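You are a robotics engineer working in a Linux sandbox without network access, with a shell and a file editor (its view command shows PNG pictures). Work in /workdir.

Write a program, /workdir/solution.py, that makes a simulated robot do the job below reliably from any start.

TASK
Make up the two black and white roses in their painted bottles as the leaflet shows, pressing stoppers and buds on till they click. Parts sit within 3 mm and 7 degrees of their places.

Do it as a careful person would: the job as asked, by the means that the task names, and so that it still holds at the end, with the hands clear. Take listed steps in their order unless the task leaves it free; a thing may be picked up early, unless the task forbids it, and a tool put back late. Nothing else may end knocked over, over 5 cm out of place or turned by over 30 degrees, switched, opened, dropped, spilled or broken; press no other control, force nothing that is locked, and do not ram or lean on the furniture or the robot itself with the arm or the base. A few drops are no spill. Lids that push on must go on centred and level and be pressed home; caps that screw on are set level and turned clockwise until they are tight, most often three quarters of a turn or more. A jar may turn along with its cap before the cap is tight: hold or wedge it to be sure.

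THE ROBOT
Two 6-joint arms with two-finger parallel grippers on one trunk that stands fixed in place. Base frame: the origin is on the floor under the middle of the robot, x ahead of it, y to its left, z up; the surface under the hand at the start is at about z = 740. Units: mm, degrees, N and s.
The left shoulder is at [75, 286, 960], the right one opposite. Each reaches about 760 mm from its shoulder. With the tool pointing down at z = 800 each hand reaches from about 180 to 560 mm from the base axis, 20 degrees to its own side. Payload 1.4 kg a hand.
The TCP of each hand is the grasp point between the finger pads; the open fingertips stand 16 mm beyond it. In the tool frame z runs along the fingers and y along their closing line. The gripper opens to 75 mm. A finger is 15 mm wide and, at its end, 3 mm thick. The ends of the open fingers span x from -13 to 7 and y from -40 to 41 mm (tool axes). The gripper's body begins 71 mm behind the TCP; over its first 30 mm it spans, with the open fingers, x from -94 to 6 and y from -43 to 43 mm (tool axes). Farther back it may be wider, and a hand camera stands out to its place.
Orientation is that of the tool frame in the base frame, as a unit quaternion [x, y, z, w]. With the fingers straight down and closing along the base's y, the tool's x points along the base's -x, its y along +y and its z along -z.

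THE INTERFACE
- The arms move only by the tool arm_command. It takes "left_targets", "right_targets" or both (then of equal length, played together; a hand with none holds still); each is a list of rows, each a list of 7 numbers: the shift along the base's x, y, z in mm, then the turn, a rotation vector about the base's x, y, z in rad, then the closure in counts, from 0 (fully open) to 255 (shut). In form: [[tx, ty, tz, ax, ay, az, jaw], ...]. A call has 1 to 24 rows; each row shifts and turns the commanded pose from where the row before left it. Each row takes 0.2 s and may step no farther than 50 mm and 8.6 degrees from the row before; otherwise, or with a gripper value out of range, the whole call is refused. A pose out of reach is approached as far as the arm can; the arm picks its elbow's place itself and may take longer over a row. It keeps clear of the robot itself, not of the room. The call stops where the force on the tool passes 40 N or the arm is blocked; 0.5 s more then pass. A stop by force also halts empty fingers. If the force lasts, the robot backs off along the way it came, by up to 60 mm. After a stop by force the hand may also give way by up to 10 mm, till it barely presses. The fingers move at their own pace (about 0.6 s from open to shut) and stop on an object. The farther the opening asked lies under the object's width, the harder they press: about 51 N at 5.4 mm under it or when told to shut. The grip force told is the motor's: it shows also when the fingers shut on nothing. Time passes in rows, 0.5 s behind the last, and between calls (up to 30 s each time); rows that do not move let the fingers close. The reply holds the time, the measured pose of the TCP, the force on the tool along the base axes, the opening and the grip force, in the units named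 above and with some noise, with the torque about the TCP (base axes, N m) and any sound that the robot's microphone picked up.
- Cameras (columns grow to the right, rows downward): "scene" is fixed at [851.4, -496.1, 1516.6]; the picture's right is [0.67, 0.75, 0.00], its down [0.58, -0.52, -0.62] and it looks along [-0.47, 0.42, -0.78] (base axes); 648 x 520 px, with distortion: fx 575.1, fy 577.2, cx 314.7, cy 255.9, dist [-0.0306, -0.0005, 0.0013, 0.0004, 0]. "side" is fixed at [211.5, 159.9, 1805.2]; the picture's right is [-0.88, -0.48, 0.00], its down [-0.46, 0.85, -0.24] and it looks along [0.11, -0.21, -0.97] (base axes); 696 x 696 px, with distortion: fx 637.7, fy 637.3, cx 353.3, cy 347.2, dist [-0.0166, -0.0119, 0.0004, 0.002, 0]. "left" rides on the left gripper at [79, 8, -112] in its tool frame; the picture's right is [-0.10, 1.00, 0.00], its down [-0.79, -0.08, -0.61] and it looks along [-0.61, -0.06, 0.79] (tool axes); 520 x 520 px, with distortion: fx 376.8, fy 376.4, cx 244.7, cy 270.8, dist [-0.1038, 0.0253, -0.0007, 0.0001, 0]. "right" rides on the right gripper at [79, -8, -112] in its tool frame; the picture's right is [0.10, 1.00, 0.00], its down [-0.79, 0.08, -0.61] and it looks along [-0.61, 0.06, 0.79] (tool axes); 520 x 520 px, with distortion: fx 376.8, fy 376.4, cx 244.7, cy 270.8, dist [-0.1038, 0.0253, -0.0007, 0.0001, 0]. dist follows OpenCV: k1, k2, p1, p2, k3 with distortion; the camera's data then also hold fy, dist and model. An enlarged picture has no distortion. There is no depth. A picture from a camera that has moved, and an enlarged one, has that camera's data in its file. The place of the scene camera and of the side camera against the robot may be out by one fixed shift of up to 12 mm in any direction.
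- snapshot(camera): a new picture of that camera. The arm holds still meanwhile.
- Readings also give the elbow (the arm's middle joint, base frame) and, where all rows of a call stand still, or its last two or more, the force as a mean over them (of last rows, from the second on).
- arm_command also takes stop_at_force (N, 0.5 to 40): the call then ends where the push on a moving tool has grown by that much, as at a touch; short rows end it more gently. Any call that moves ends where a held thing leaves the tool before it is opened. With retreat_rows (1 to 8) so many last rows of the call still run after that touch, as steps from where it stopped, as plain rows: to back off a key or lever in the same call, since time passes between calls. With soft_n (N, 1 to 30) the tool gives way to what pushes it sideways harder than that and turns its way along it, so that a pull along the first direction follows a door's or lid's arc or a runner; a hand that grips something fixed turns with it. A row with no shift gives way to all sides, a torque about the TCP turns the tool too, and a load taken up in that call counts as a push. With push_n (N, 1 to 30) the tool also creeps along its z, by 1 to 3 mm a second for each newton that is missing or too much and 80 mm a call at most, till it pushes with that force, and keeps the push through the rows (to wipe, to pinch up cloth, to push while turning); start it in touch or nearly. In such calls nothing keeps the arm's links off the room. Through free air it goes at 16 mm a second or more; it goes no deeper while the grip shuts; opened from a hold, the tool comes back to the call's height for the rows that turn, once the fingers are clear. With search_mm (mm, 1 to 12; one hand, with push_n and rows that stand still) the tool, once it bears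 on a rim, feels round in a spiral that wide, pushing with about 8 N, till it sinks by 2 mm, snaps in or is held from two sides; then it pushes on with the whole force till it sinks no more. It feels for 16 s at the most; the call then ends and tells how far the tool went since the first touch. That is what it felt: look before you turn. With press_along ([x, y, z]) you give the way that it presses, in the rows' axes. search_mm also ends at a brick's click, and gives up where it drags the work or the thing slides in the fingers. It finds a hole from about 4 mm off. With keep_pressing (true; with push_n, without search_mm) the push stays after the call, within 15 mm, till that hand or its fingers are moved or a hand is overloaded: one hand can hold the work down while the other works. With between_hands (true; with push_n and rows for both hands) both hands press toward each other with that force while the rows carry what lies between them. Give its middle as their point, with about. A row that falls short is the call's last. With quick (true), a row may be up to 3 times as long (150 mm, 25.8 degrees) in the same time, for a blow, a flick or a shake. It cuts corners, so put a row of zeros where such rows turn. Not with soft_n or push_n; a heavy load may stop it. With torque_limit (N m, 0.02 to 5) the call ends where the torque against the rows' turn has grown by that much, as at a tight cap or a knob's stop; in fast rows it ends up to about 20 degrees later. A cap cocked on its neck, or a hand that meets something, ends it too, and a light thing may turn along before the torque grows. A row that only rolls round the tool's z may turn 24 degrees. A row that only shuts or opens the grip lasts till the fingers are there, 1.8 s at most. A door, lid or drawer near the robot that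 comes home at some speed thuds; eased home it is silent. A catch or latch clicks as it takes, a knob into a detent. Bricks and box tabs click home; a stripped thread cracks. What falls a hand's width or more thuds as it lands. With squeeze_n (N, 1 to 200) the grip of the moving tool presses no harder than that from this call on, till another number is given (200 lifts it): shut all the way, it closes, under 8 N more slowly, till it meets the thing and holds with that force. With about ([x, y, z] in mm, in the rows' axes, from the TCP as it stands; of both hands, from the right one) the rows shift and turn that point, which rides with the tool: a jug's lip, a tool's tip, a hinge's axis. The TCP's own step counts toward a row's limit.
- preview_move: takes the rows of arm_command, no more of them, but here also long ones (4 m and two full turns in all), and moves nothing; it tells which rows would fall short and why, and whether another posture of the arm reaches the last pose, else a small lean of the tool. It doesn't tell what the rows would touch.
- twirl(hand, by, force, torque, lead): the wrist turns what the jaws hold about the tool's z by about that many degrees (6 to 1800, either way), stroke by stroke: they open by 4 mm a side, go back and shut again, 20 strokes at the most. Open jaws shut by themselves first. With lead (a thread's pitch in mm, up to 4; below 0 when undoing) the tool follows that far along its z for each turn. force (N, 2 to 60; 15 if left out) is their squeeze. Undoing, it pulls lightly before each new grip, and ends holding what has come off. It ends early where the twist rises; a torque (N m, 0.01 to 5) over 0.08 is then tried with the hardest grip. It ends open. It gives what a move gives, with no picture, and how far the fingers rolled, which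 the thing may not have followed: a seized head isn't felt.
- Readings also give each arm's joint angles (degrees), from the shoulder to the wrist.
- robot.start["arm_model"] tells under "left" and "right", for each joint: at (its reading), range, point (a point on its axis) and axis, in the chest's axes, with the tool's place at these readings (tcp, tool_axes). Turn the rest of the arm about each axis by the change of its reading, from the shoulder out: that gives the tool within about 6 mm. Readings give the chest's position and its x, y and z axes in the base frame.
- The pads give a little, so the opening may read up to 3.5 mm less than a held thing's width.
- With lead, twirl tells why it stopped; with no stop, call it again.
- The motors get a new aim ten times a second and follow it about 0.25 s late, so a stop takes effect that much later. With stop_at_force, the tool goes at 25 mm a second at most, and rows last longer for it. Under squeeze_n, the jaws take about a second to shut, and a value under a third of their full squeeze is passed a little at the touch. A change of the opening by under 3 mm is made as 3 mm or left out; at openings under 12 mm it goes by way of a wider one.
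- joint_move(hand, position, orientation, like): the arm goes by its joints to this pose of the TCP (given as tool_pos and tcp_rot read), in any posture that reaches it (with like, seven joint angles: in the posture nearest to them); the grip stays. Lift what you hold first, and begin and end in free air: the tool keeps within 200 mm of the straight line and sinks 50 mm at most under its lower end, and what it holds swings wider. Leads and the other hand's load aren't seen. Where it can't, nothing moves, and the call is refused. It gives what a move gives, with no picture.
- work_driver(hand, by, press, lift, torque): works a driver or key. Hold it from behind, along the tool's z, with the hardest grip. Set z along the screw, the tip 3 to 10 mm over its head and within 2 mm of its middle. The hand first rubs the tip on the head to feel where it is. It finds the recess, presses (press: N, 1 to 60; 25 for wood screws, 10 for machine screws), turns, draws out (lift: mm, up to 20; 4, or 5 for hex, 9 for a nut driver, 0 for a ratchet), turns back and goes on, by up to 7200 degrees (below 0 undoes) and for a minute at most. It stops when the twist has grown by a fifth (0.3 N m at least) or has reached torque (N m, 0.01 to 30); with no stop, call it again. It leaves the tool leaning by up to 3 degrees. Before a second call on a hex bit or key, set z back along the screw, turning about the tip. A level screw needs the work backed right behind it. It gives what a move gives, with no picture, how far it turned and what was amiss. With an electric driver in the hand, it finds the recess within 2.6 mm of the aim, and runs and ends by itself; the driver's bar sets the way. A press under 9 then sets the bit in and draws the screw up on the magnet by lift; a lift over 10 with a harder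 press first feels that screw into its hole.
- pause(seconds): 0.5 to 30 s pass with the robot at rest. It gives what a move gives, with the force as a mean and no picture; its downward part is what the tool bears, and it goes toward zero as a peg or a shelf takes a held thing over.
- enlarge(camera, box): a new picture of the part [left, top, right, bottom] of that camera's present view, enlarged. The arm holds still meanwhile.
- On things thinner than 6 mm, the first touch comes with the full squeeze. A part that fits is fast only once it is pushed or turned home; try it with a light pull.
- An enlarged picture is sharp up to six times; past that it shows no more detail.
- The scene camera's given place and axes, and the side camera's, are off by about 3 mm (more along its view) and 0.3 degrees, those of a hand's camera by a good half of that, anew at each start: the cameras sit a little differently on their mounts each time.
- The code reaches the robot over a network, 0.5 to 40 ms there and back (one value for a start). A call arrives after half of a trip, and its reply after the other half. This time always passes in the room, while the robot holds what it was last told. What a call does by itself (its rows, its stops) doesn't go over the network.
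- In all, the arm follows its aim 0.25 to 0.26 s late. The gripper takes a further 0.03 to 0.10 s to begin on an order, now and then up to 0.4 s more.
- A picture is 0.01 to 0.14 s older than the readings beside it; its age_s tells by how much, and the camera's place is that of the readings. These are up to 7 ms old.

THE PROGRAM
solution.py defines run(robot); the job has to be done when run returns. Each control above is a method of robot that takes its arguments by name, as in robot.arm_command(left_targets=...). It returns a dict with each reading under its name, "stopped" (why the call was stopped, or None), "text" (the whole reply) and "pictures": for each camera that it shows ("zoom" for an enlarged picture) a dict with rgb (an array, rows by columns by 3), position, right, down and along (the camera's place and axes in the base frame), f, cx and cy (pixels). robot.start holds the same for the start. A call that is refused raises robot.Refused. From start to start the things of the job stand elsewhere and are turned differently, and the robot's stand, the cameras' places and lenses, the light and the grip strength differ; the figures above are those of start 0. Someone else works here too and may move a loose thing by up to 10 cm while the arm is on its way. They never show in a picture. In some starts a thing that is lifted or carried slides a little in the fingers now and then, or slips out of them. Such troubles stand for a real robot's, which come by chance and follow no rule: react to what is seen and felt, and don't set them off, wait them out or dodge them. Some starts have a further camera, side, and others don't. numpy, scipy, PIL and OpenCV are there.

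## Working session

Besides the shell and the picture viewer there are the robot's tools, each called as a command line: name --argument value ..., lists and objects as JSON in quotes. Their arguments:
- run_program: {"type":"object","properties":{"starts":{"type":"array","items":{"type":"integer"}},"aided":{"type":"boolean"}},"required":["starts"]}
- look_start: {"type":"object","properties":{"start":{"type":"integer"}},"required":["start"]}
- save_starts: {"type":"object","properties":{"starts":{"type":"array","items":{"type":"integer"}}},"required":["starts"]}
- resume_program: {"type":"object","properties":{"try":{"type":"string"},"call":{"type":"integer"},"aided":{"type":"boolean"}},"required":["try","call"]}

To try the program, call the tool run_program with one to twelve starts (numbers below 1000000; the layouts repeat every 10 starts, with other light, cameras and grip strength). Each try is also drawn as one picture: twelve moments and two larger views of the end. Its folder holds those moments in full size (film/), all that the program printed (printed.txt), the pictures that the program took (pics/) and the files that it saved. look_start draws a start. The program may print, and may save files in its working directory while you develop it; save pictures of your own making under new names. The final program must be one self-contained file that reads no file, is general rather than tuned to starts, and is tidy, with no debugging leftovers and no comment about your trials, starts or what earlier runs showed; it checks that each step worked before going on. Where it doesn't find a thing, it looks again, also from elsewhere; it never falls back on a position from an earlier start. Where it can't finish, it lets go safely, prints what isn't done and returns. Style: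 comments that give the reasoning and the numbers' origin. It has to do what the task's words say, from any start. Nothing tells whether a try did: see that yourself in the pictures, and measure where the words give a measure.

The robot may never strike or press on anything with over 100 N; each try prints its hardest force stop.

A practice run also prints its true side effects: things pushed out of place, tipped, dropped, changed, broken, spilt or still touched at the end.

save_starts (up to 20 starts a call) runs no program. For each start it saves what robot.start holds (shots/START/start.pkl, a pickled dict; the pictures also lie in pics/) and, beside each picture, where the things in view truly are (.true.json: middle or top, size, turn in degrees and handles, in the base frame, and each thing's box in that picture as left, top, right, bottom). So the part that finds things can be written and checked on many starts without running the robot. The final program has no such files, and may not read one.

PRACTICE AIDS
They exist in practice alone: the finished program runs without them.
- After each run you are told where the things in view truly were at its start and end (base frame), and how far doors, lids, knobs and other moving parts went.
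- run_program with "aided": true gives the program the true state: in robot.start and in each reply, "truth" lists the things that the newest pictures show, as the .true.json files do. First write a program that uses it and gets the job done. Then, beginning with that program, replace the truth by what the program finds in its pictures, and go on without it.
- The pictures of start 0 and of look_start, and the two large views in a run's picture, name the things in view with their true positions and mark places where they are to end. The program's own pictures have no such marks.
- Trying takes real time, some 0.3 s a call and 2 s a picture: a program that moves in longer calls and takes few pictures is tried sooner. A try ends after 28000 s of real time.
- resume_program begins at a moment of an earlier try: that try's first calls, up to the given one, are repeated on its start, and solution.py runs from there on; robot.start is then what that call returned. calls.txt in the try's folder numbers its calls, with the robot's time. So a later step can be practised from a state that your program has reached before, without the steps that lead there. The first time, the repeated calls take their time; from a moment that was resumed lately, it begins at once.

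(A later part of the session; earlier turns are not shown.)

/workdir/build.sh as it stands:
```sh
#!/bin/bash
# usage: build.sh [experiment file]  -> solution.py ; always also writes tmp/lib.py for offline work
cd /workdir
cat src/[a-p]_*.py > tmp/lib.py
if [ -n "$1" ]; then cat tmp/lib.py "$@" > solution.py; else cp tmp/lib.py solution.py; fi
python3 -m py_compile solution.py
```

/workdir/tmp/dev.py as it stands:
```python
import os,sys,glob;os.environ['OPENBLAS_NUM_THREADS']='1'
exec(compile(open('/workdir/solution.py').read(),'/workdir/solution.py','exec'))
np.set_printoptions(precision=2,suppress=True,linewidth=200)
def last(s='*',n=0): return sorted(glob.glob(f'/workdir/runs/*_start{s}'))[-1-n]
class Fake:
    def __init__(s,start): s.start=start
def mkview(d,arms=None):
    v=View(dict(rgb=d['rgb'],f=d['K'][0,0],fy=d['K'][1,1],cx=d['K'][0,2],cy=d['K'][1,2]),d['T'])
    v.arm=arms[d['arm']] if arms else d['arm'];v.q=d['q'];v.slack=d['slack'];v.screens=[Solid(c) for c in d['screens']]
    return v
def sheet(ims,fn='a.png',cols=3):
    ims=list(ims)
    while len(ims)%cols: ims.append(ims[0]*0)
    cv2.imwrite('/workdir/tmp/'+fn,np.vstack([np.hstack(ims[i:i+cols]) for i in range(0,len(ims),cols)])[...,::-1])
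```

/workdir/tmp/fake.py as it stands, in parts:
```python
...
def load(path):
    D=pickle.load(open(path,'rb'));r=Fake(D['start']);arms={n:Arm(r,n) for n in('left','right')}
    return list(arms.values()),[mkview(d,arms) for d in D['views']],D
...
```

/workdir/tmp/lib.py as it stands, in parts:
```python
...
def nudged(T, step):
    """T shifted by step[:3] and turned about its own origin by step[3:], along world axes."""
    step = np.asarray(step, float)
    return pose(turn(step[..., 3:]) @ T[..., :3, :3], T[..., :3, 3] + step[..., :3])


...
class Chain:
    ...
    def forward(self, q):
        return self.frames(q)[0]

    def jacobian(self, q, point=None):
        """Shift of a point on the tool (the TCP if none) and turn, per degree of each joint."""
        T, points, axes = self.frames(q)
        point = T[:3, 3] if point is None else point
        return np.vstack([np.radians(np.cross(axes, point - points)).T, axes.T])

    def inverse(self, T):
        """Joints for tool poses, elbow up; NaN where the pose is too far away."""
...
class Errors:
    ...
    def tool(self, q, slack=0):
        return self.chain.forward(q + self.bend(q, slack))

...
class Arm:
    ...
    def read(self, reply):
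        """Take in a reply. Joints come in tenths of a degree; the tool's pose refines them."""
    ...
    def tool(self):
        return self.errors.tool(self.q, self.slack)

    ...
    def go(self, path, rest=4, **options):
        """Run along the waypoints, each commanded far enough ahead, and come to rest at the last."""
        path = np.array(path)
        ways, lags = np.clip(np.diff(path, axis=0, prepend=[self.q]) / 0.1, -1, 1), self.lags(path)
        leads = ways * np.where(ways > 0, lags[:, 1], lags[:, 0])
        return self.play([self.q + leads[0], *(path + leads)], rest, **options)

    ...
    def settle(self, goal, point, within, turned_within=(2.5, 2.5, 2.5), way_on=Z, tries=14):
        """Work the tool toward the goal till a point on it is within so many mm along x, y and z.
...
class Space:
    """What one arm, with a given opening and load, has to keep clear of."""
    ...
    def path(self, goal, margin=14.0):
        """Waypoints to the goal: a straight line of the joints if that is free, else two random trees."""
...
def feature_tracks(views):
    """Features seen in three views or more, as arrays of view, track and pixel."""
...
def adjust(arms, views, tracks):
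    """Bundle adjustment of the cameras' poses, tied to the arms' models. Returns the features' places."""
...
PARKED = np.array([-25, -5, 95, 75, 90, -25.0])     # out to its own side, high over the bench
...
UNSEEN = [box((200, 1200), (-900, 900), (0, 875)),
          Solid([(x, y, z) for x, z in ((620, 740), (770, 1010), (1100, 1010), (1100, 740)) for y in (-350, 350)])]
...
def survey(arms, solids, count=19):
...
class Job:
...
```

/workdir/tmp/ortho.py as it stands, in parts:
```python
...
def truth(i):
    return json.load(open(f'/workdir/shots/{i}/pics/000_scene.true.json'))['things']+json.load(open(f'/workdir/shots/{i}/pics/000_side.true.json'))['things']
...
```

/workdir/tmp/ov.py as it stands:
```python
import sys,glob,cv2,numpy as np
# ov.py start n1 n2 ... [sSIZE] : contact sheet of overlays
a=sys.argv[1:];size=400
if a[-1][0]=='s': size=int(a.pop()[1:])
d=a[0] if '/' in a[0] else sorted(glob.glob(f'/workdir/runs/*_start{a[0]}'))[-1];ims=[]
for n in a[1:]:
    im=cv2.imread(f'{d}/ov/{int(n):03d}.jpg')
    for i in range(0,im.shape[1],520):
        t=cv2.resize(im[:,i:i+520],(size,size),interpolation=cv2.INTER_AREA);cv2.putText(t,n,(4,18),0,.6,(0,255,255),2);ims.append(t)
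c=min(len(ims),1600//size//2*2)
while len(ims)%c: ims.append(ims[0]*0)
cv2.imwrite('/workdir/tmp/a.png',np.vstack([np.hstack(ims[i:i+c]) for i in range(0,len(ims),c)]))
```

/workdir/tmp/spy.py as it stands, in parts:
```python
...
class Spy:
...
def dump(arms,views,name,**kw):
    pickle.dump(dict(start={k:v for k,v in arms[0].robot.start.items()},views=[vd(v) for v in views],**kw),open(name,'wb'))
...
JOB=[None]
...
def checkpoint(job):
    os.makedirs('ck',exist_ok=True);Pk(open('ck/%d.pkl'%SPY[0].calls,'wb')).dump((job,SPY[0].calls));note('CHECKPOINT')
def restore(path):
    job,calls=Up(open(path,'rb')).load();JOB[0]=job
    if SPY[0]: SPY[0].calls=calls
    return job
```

View /workdir/tmp/a.png

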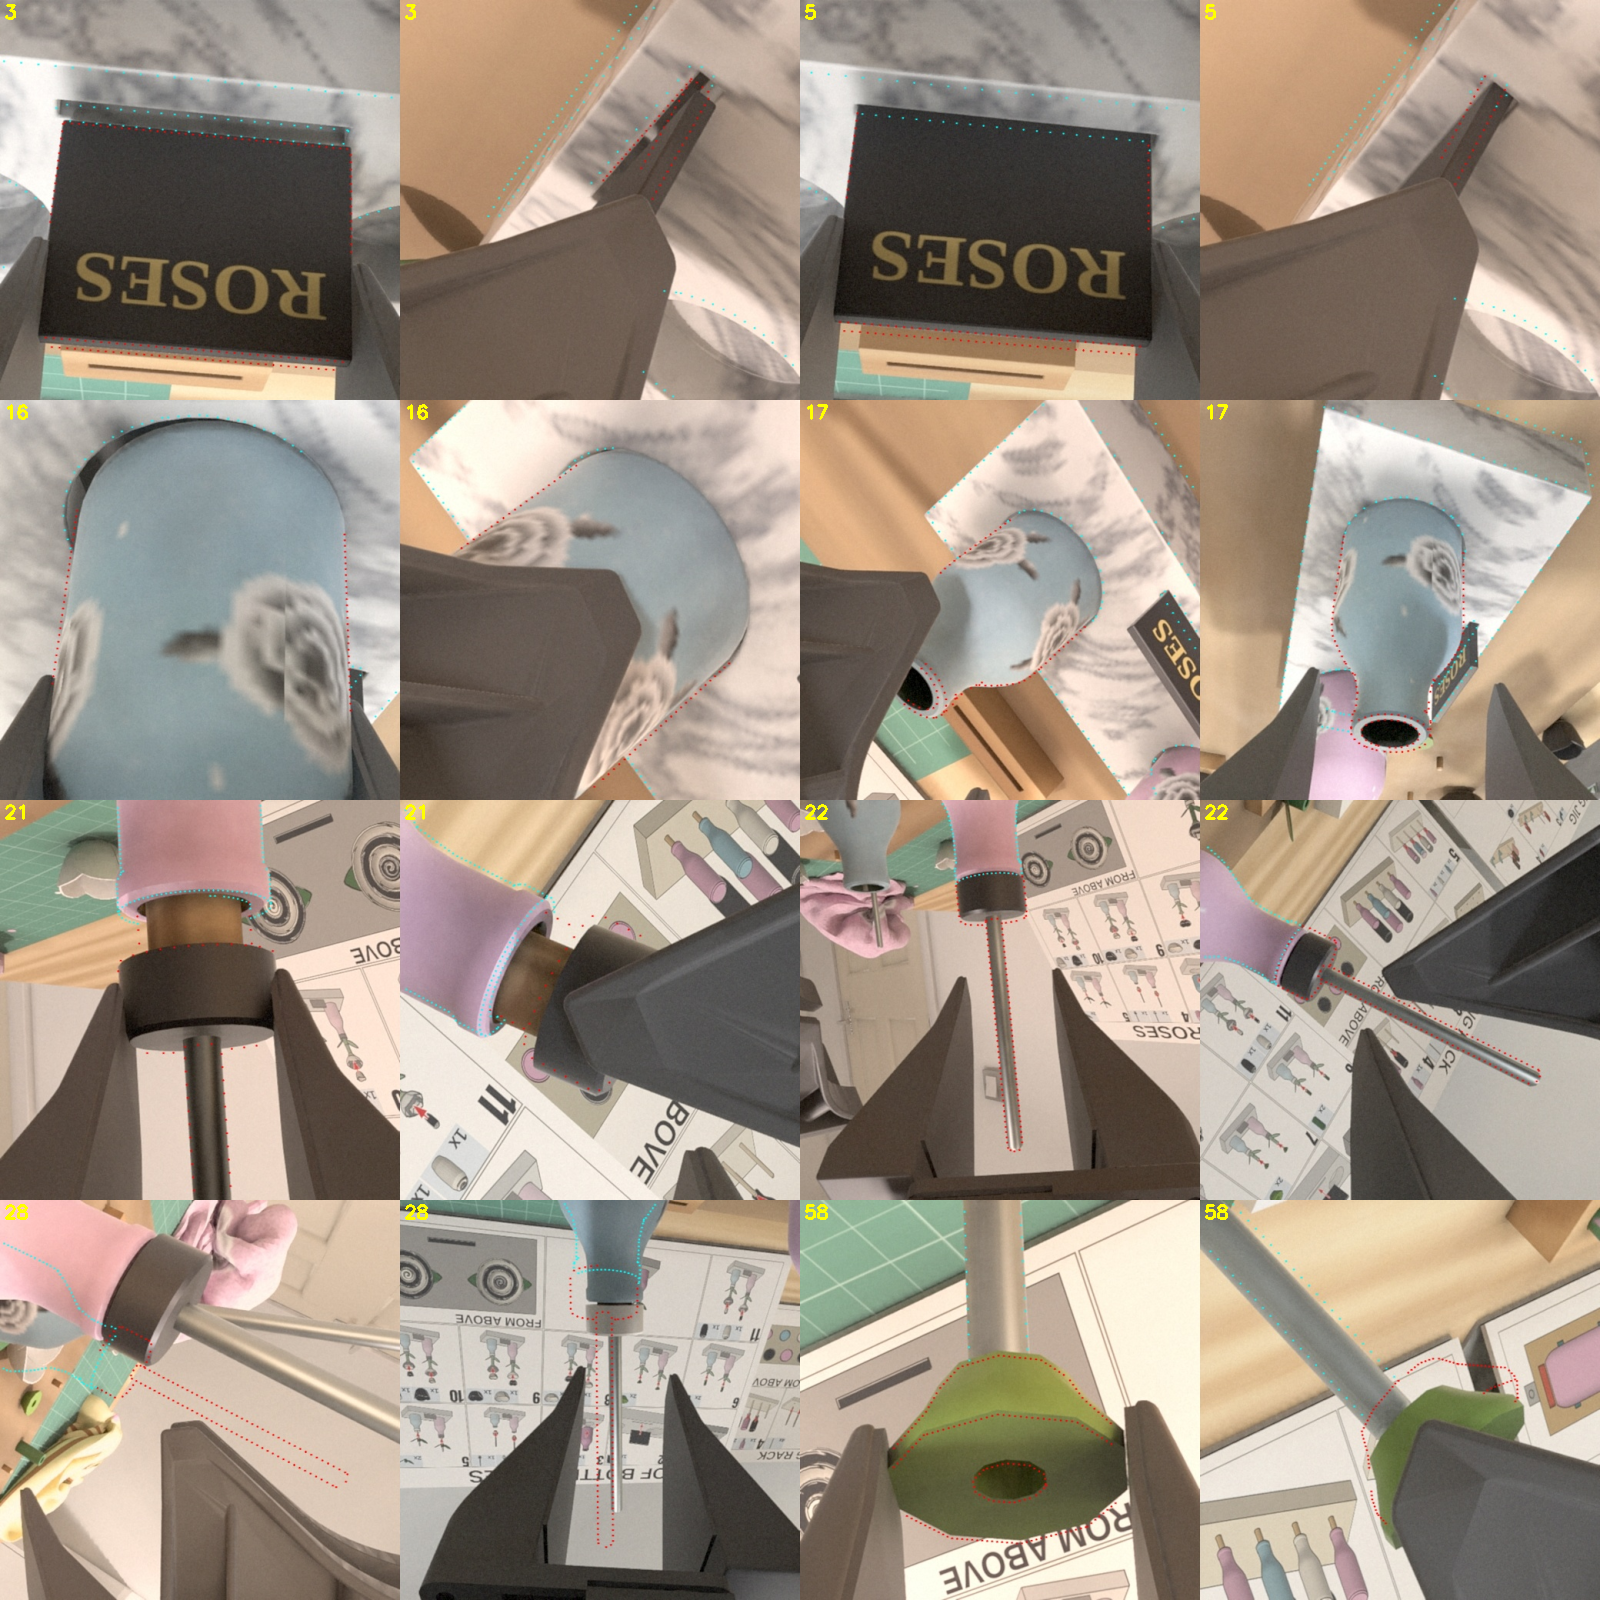

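```bash
cd /workdir && python3 tmp/ov.py 26 54 55 56 59 s400; python3 - <<'E'
import pickle,numpy as np
L=pickle.load(open('/workdir/runs/020_start26/calls.pkl','rb'))
for i in (148,149): print(L[i][0],L[i][2]['text'][:900],'\n')
print([ (i,l[2]['text'][-200:]) for i,l in enumerate(L) if 'sound' in l[2]['text'] or 'microphone' in l[2]['text'] or 'thud' in l[2]['text']][:5])
print(L[148][2].keys())
E
```

```text
arm_command clock: 369.7
left_tool_pos: [442.1, 43.0, 897.0]
left_tcp_rot: [0.339, 0.81, -0.197, 0.436]
left_contact_force: [-0.6, 0.3, 6.7]
left_torque: [0.11, 0.08, 0.06]
left_finger_gap: 22.4
left_finger_force: 59.8
left_joint angles: [29.4, 14.3, 0.0, 126.1, -16.4, 75.2, -8.2]
left_elbow: [134.1, 257.8, 1216.1]
right_tool_pos: [364.6, -28.9, 913.7]
right_tcp_rot: [0.157, 0.823, 0.51, 0.194]
right_contact_force: [0.4, -0.8, 1.6]
right_torque: [-0.13, 0.03, -0.03]
right_finger_gap: 50.7
right_finger_force: 0.1
right_joint angles: [24.8, 10.4, 0.0, 144.8, -37.3, 59.7, 65.0]
right_elbow: [121.1, -272.2, 1219.9]
left joints allow a turn about the tool's z of: [110.0, -130.0]
chest position: [-0.0, -0.1, 960.0]
chest axes: [[1.0, 0.0, 0.0001], [0.0, 1.0, 0.0], [-0.0001, 0.0, 1.0]] 

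arm_command clock: 370.6
left_tool_pos: [444.8, 41.1, 896.4]
left_tcp_rot: [0.34, 0.805, -0.2, 0.443]
left_contact_force: [-0.8, 0.8, 7.1]
left_torque: [0.11, 0.03, 0.08]
left_finger_gap: 22.4
left_finger_force: 60.1
left_joint angles: [29.4, 14.9, 0.0, 126.2, -18.0, 75.0, -8.2]
left_elbow: [137.0, 257.0, 1215.0]
right_tool_pos: [364.6, -28.9, 913.6]
right_tcp_rot: [0.157, 0.823, 0.51, 0.194]
right_contact_force: [0.5, -0.6, 2.7]
right_torque: [-0.12, 0.01, -0.06]
right_finger_gap: 50.7
right_finger_force: 0.0
right_joint angles: [24.8, 10.4, 0.0, 144.8, -37.3, 59.7, 65.0]
right_elbow: [121.1, -272.2, 1219.9]
left joints allow a turn about the tool's z of: [110.0, -130.0]
chest position: [-0.0, -0.1, 960.0]
chest axes: [[1.0, 0.0, 0.0001], [0.0, 1.0, 0.0], [-0.0001, 0.0, 1.0]] 

[(350, ".0, -220.0, 1196.2]\nright joints allow a turn about the tool's z of: [90.0, -150.0]\nchest position: [0.1, -0.1, 960.0]\nchest axes: [[1.0, 0.0, 0.0], [0.0, 1.0, 0.0], [0.0, 0.0, 1.0]]\nheard: thud, thud")]
dict_keys(['stopped', 'text', 'clock', 'left_tool_pos', 'left_tcp_rot', 'left_contact_force', 'left_torque', 'left_finger_gap', 'left_finger_force', 'left_joint angles', 'left_elbow', 'right_tool_pos', 'right_tcp_rot', 'right_contact_force', 'right_torque', 'right_finger_gap', 'right_finger_force', 'right_joint angles', 'right_elbow', "left joints allow a turn about the tool's z of", 'chest position', 'chest axes', 'truth'])
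```

View /workdir/tmp/a.png

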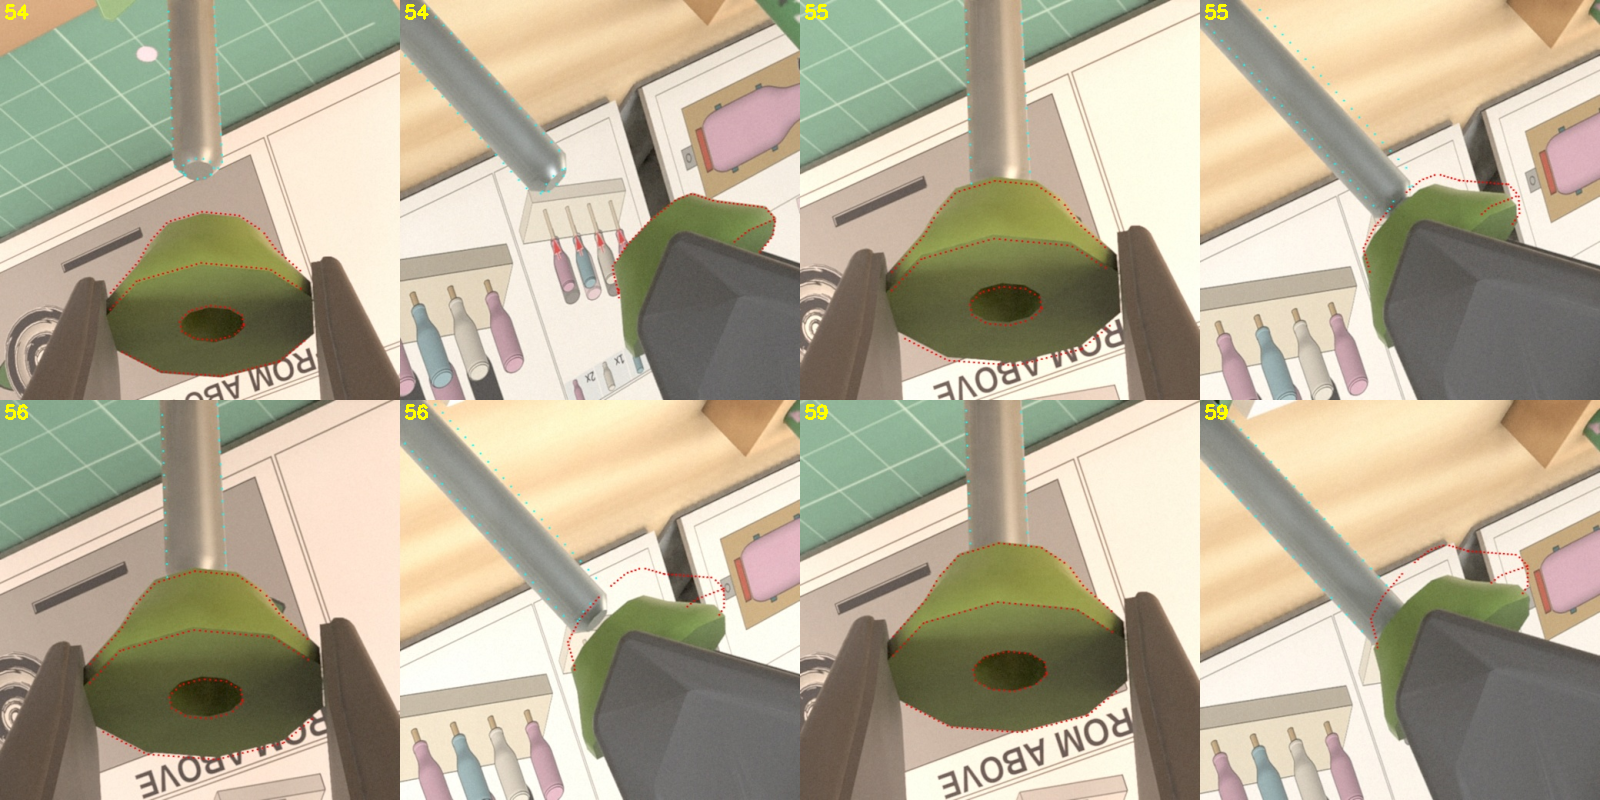

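```bash
cd /workdir && cat > tmp/t.py <<'E'
from dev import *
L=pickle.load(open('/workdir/runs/020_start26/calls.pkl','rb'))
job=restore('/workdir/runs/017_start26/ck/81.pkl')
T={a.name:a.ideal.forward(a.told) for a in job.arms}
for i,(n,k,r) in enumerate(L):
    for a in job.arms:
        for row in k.get(a.name+'_targets',[]): T[a.name]=nudged(T[a.name],np.r_[row[:3],np.degrees(row[3:6])])
        if n=='arm_command': a.read(r)
    c=i+82
    if 221<=c<=232 or 267<=c<=278:
        a=job.arms[c>250];d=a.ideal.inverse(T[a.name])-a.q
        J=a.ideal.jacobian(a.q);W=np.r_[a.force,r[a.name+'_torque']]
        tau=-(np.degrees(J[:3].T@W[:3])/1000+J[3:].T@W[3:])
        print(c,'d',d,'tau',tau,'F',a.force,r[a.name+'_torque'])
E
cd tmp && python3 t.py
```

```text
221 d [ 0.5   1.13  0.81 -1.17  0.83 -0.41] tau [ 0.29  1.33  1.23  0.48 -0.   -0.04] F [0.6 0.4 3.3] [-0.01, 0.1, 0.0]
222 d [ 0.1   0.5   0.42 -0.9   0.11  0.1 ] tau [ 0.26  0.59  0.31  0.02 -0.07  0.01] F [-0.3  0.9  1.8] [0.09, 0.09, 0.0]
223 d [ 0.11  1.01  0.78 -1.66  0.11  0.06] tau [-0.21  1.29  1.11  0.41  0.14 -0.1 ] F [-0.3 -0.5  3.3] [0.03, 0.09, 0.05]
224 d [ 0.12  1.44  0.78 -1.32  0.12  0.07] tau [ 0.06  1.63  1.08  0.29  0.1  -0.05] F [-0.9  0.8  4.5] [0.1, 0.17, -0.01]
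225 d [ 0.17  1.68  0.93 -0.81  0.12  0.05] tau [ 0.32  1.77  1.4   0.49 -0.03  0.01] F [0.  0.9 4.6] [0.1, 0.12, -0.01]
226 d [0.12 1.77 1.05 0.08 0.12 0.  ] tau [-0.28  1.84  1.12  0.34  0.21 -0.06] F [-1.7  0.4  4.9] [0.1, 0.12, 0.0]
227 d [0.12 2.12 1.1  0.48 0.14 0.  ] tau [ 0.15  2.68  1.99  0.77  0.07 -0.01] F [-0.8  0.9  6.7] [0.11, 0.09, 0.01]
228 d [ 0.1   2.42  1.    1.26  0.25 -0.01] tau [-0.22  2.67  1.94  0.75  0.22 -0.09] F [-1.3  0.2  6.7] [0.09, 0.13, 0.03]
229 d [ 0.15  2.54  1.37  1.51  0.44 -0.01] tau [-0.18  2.91  2.16  0.86  0.18 -0.07] F [-1.2  0.2  7.2] [0.12, 0.12, 0.05]
230 d [ 0.15  2.69  1.47  2.12  0.64 -0.02] tau [ 0.02  2.78  2.17  0.91  0.08 -0.04] F [-0.6  0.3  6.7] [0.11, 0.08, 0.06]
231 d [0.18 2.72 1.68 2.79 0.87 0.02] tau [ 0.18  2.99  2.23  0.98  0.02 -0.  ] F [-0.8  0.8  7.1] [0.11, 0.03, 0.08]
232 d [ 0.12 -0.1  -0.09  0.29  0.3  -0.  ] tau [-0.27 -0.28 -0.02 -0.    0.07 -0.03] F [ 0.4 -1.  -0.7] [0.0, 0.02, 0.01]
267 d [-0.65  1.    1.02 -1.49 -0.96  0.42] tau [-0.25  1.12  0.99  0.38 -0.    0.  ] F [-0.2  0.6  2.8] [-0.08, 0.02, -0.02]
268 d [-0.11  0.49  0.45 -0.87 -0.06 -0.07] tau [-0.19  1.12  1.27  0.53  0.05 -0.01] F [0.8 1.  2.7] [-0.05, 0.09, 0.03]
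269 d [-0.07  1.02  0.6  -1.23 -0.08 -0.06] tau [ 0.14  1.02  0.97  0.34 -0.08  0.02] F [0.6 0.  2.7] [-0.06, 0.13, 0.01]
270 d [-0.09  1.53  0.64 -1.3  -0.07 -0.07] tau [-0.23  2.01  1.26  0.34 -0.01  0.01] F [-1.6 -0.5  5.5] [-0.07, 0.15, 0.02]
271 d [-0.13  1.98  0.72 -1.22 -0.27 -0.1 ] tau [ 0.24  2.28  1.14  0.24 -0.25  0.12] F [-2.  -2.1  6.4] [-0.12, 0.12, 0.03]
272 d [-0.14  2.15  1.07 -0.95 -0.56 -0.08] tau [-0.48  2.53  1.24  0.26  0.01  0.04] F [-3.3 -1.   7.1] [-0.12, 0.17, 0.02]
273 d [-0.17  2.32  1.32 -0.4  -0.84 -0.06] tau [ 0.21  2.48  1.41  0.38 -0.24  0.14] F [-1.6 -1.8  6.8] [-0.15, 0.17, 0.05]
274 d [-0.13  2.45  1.36  0.6  -1.22 -0.04] tau [ 0.27  2.82  1.85  0.63 -0.31  0.13] F [-1.1 -1.5  7.4] [-0.18, 0.13, 0.01]
275 d [-0.12  2.62  1.51  1.13 -1.52  0.13] tau [ 0.17  3.18  2.18  0.79 -0.3   0.11] F [-1.1 -1.2  8.2] [-0.19, 0.15, 0.0]
276 d [-0.12  2.74  1.56  2.03 -1.81  0.28] tau [-0.17  3.33  2.06  0.75 -0.2   0.17] F [-2.2 -1.2  8.6] [-0.22, 0.11, 0.06]
277 d [-0.13  2.83  1.8   2.49 -2.14  0.42] tau [-0.25  3.34  2.17  0.82 -0.17  0.15] F [-2.  -0.8  8.5] [-0.22, 0.11, 0.04]
278 d [ 0.08 -0.1  -0.02  0.16 -0.5   0.24] tau [ 0.64  0.33  0.05  0.01 -0.25  0.08] F [ 0.2 -1.6  0.9] [0.0, 0.0, 0.03]
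```

```bash
cd /workdir && python3 tmp/ov.py 26 8 13 15 s520
```

```text
(no output)
```

View /workdir/tmp/a.png

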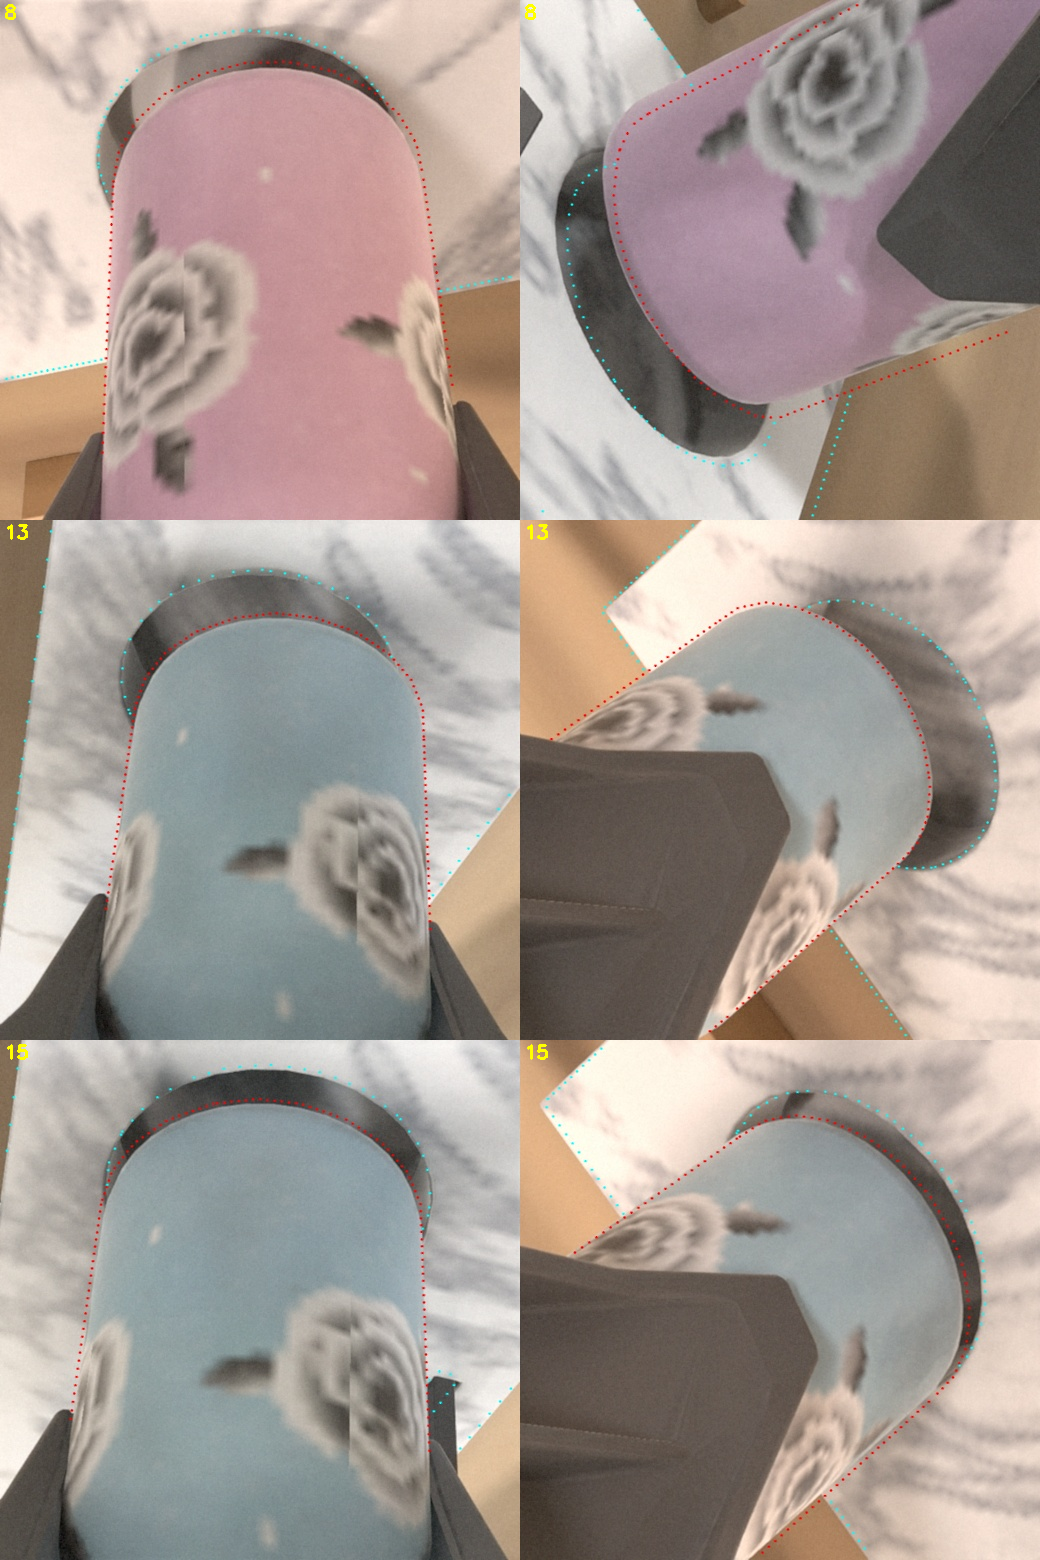

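```bash
cd /workdir
cat > tmp/e7.py <<'E'
def run(robot):
    robot=SPY[0]=Spy(robot)
    job=JOB[0]=Job(robot);views=survey(job.arms,UNSEEN);t=time.process_time();P=adjust(job.arms,views,feature_tracks(views))
    job.arms[1].go(Space(job.arms[1],UNSEEN,job.arms[0]).path(PARKED))
    dump(job.arms,views,'survey.pkl',errs=[a.errors.values for a in job.arms],P=P,truth=list(robot.truth.values()))
    checkpoint(job);print(len(P),robot.calls,round(time.process_time()-t))
E
./build.sh tmp/spy.py tmp/e7.py
```

```text
(no output)
```

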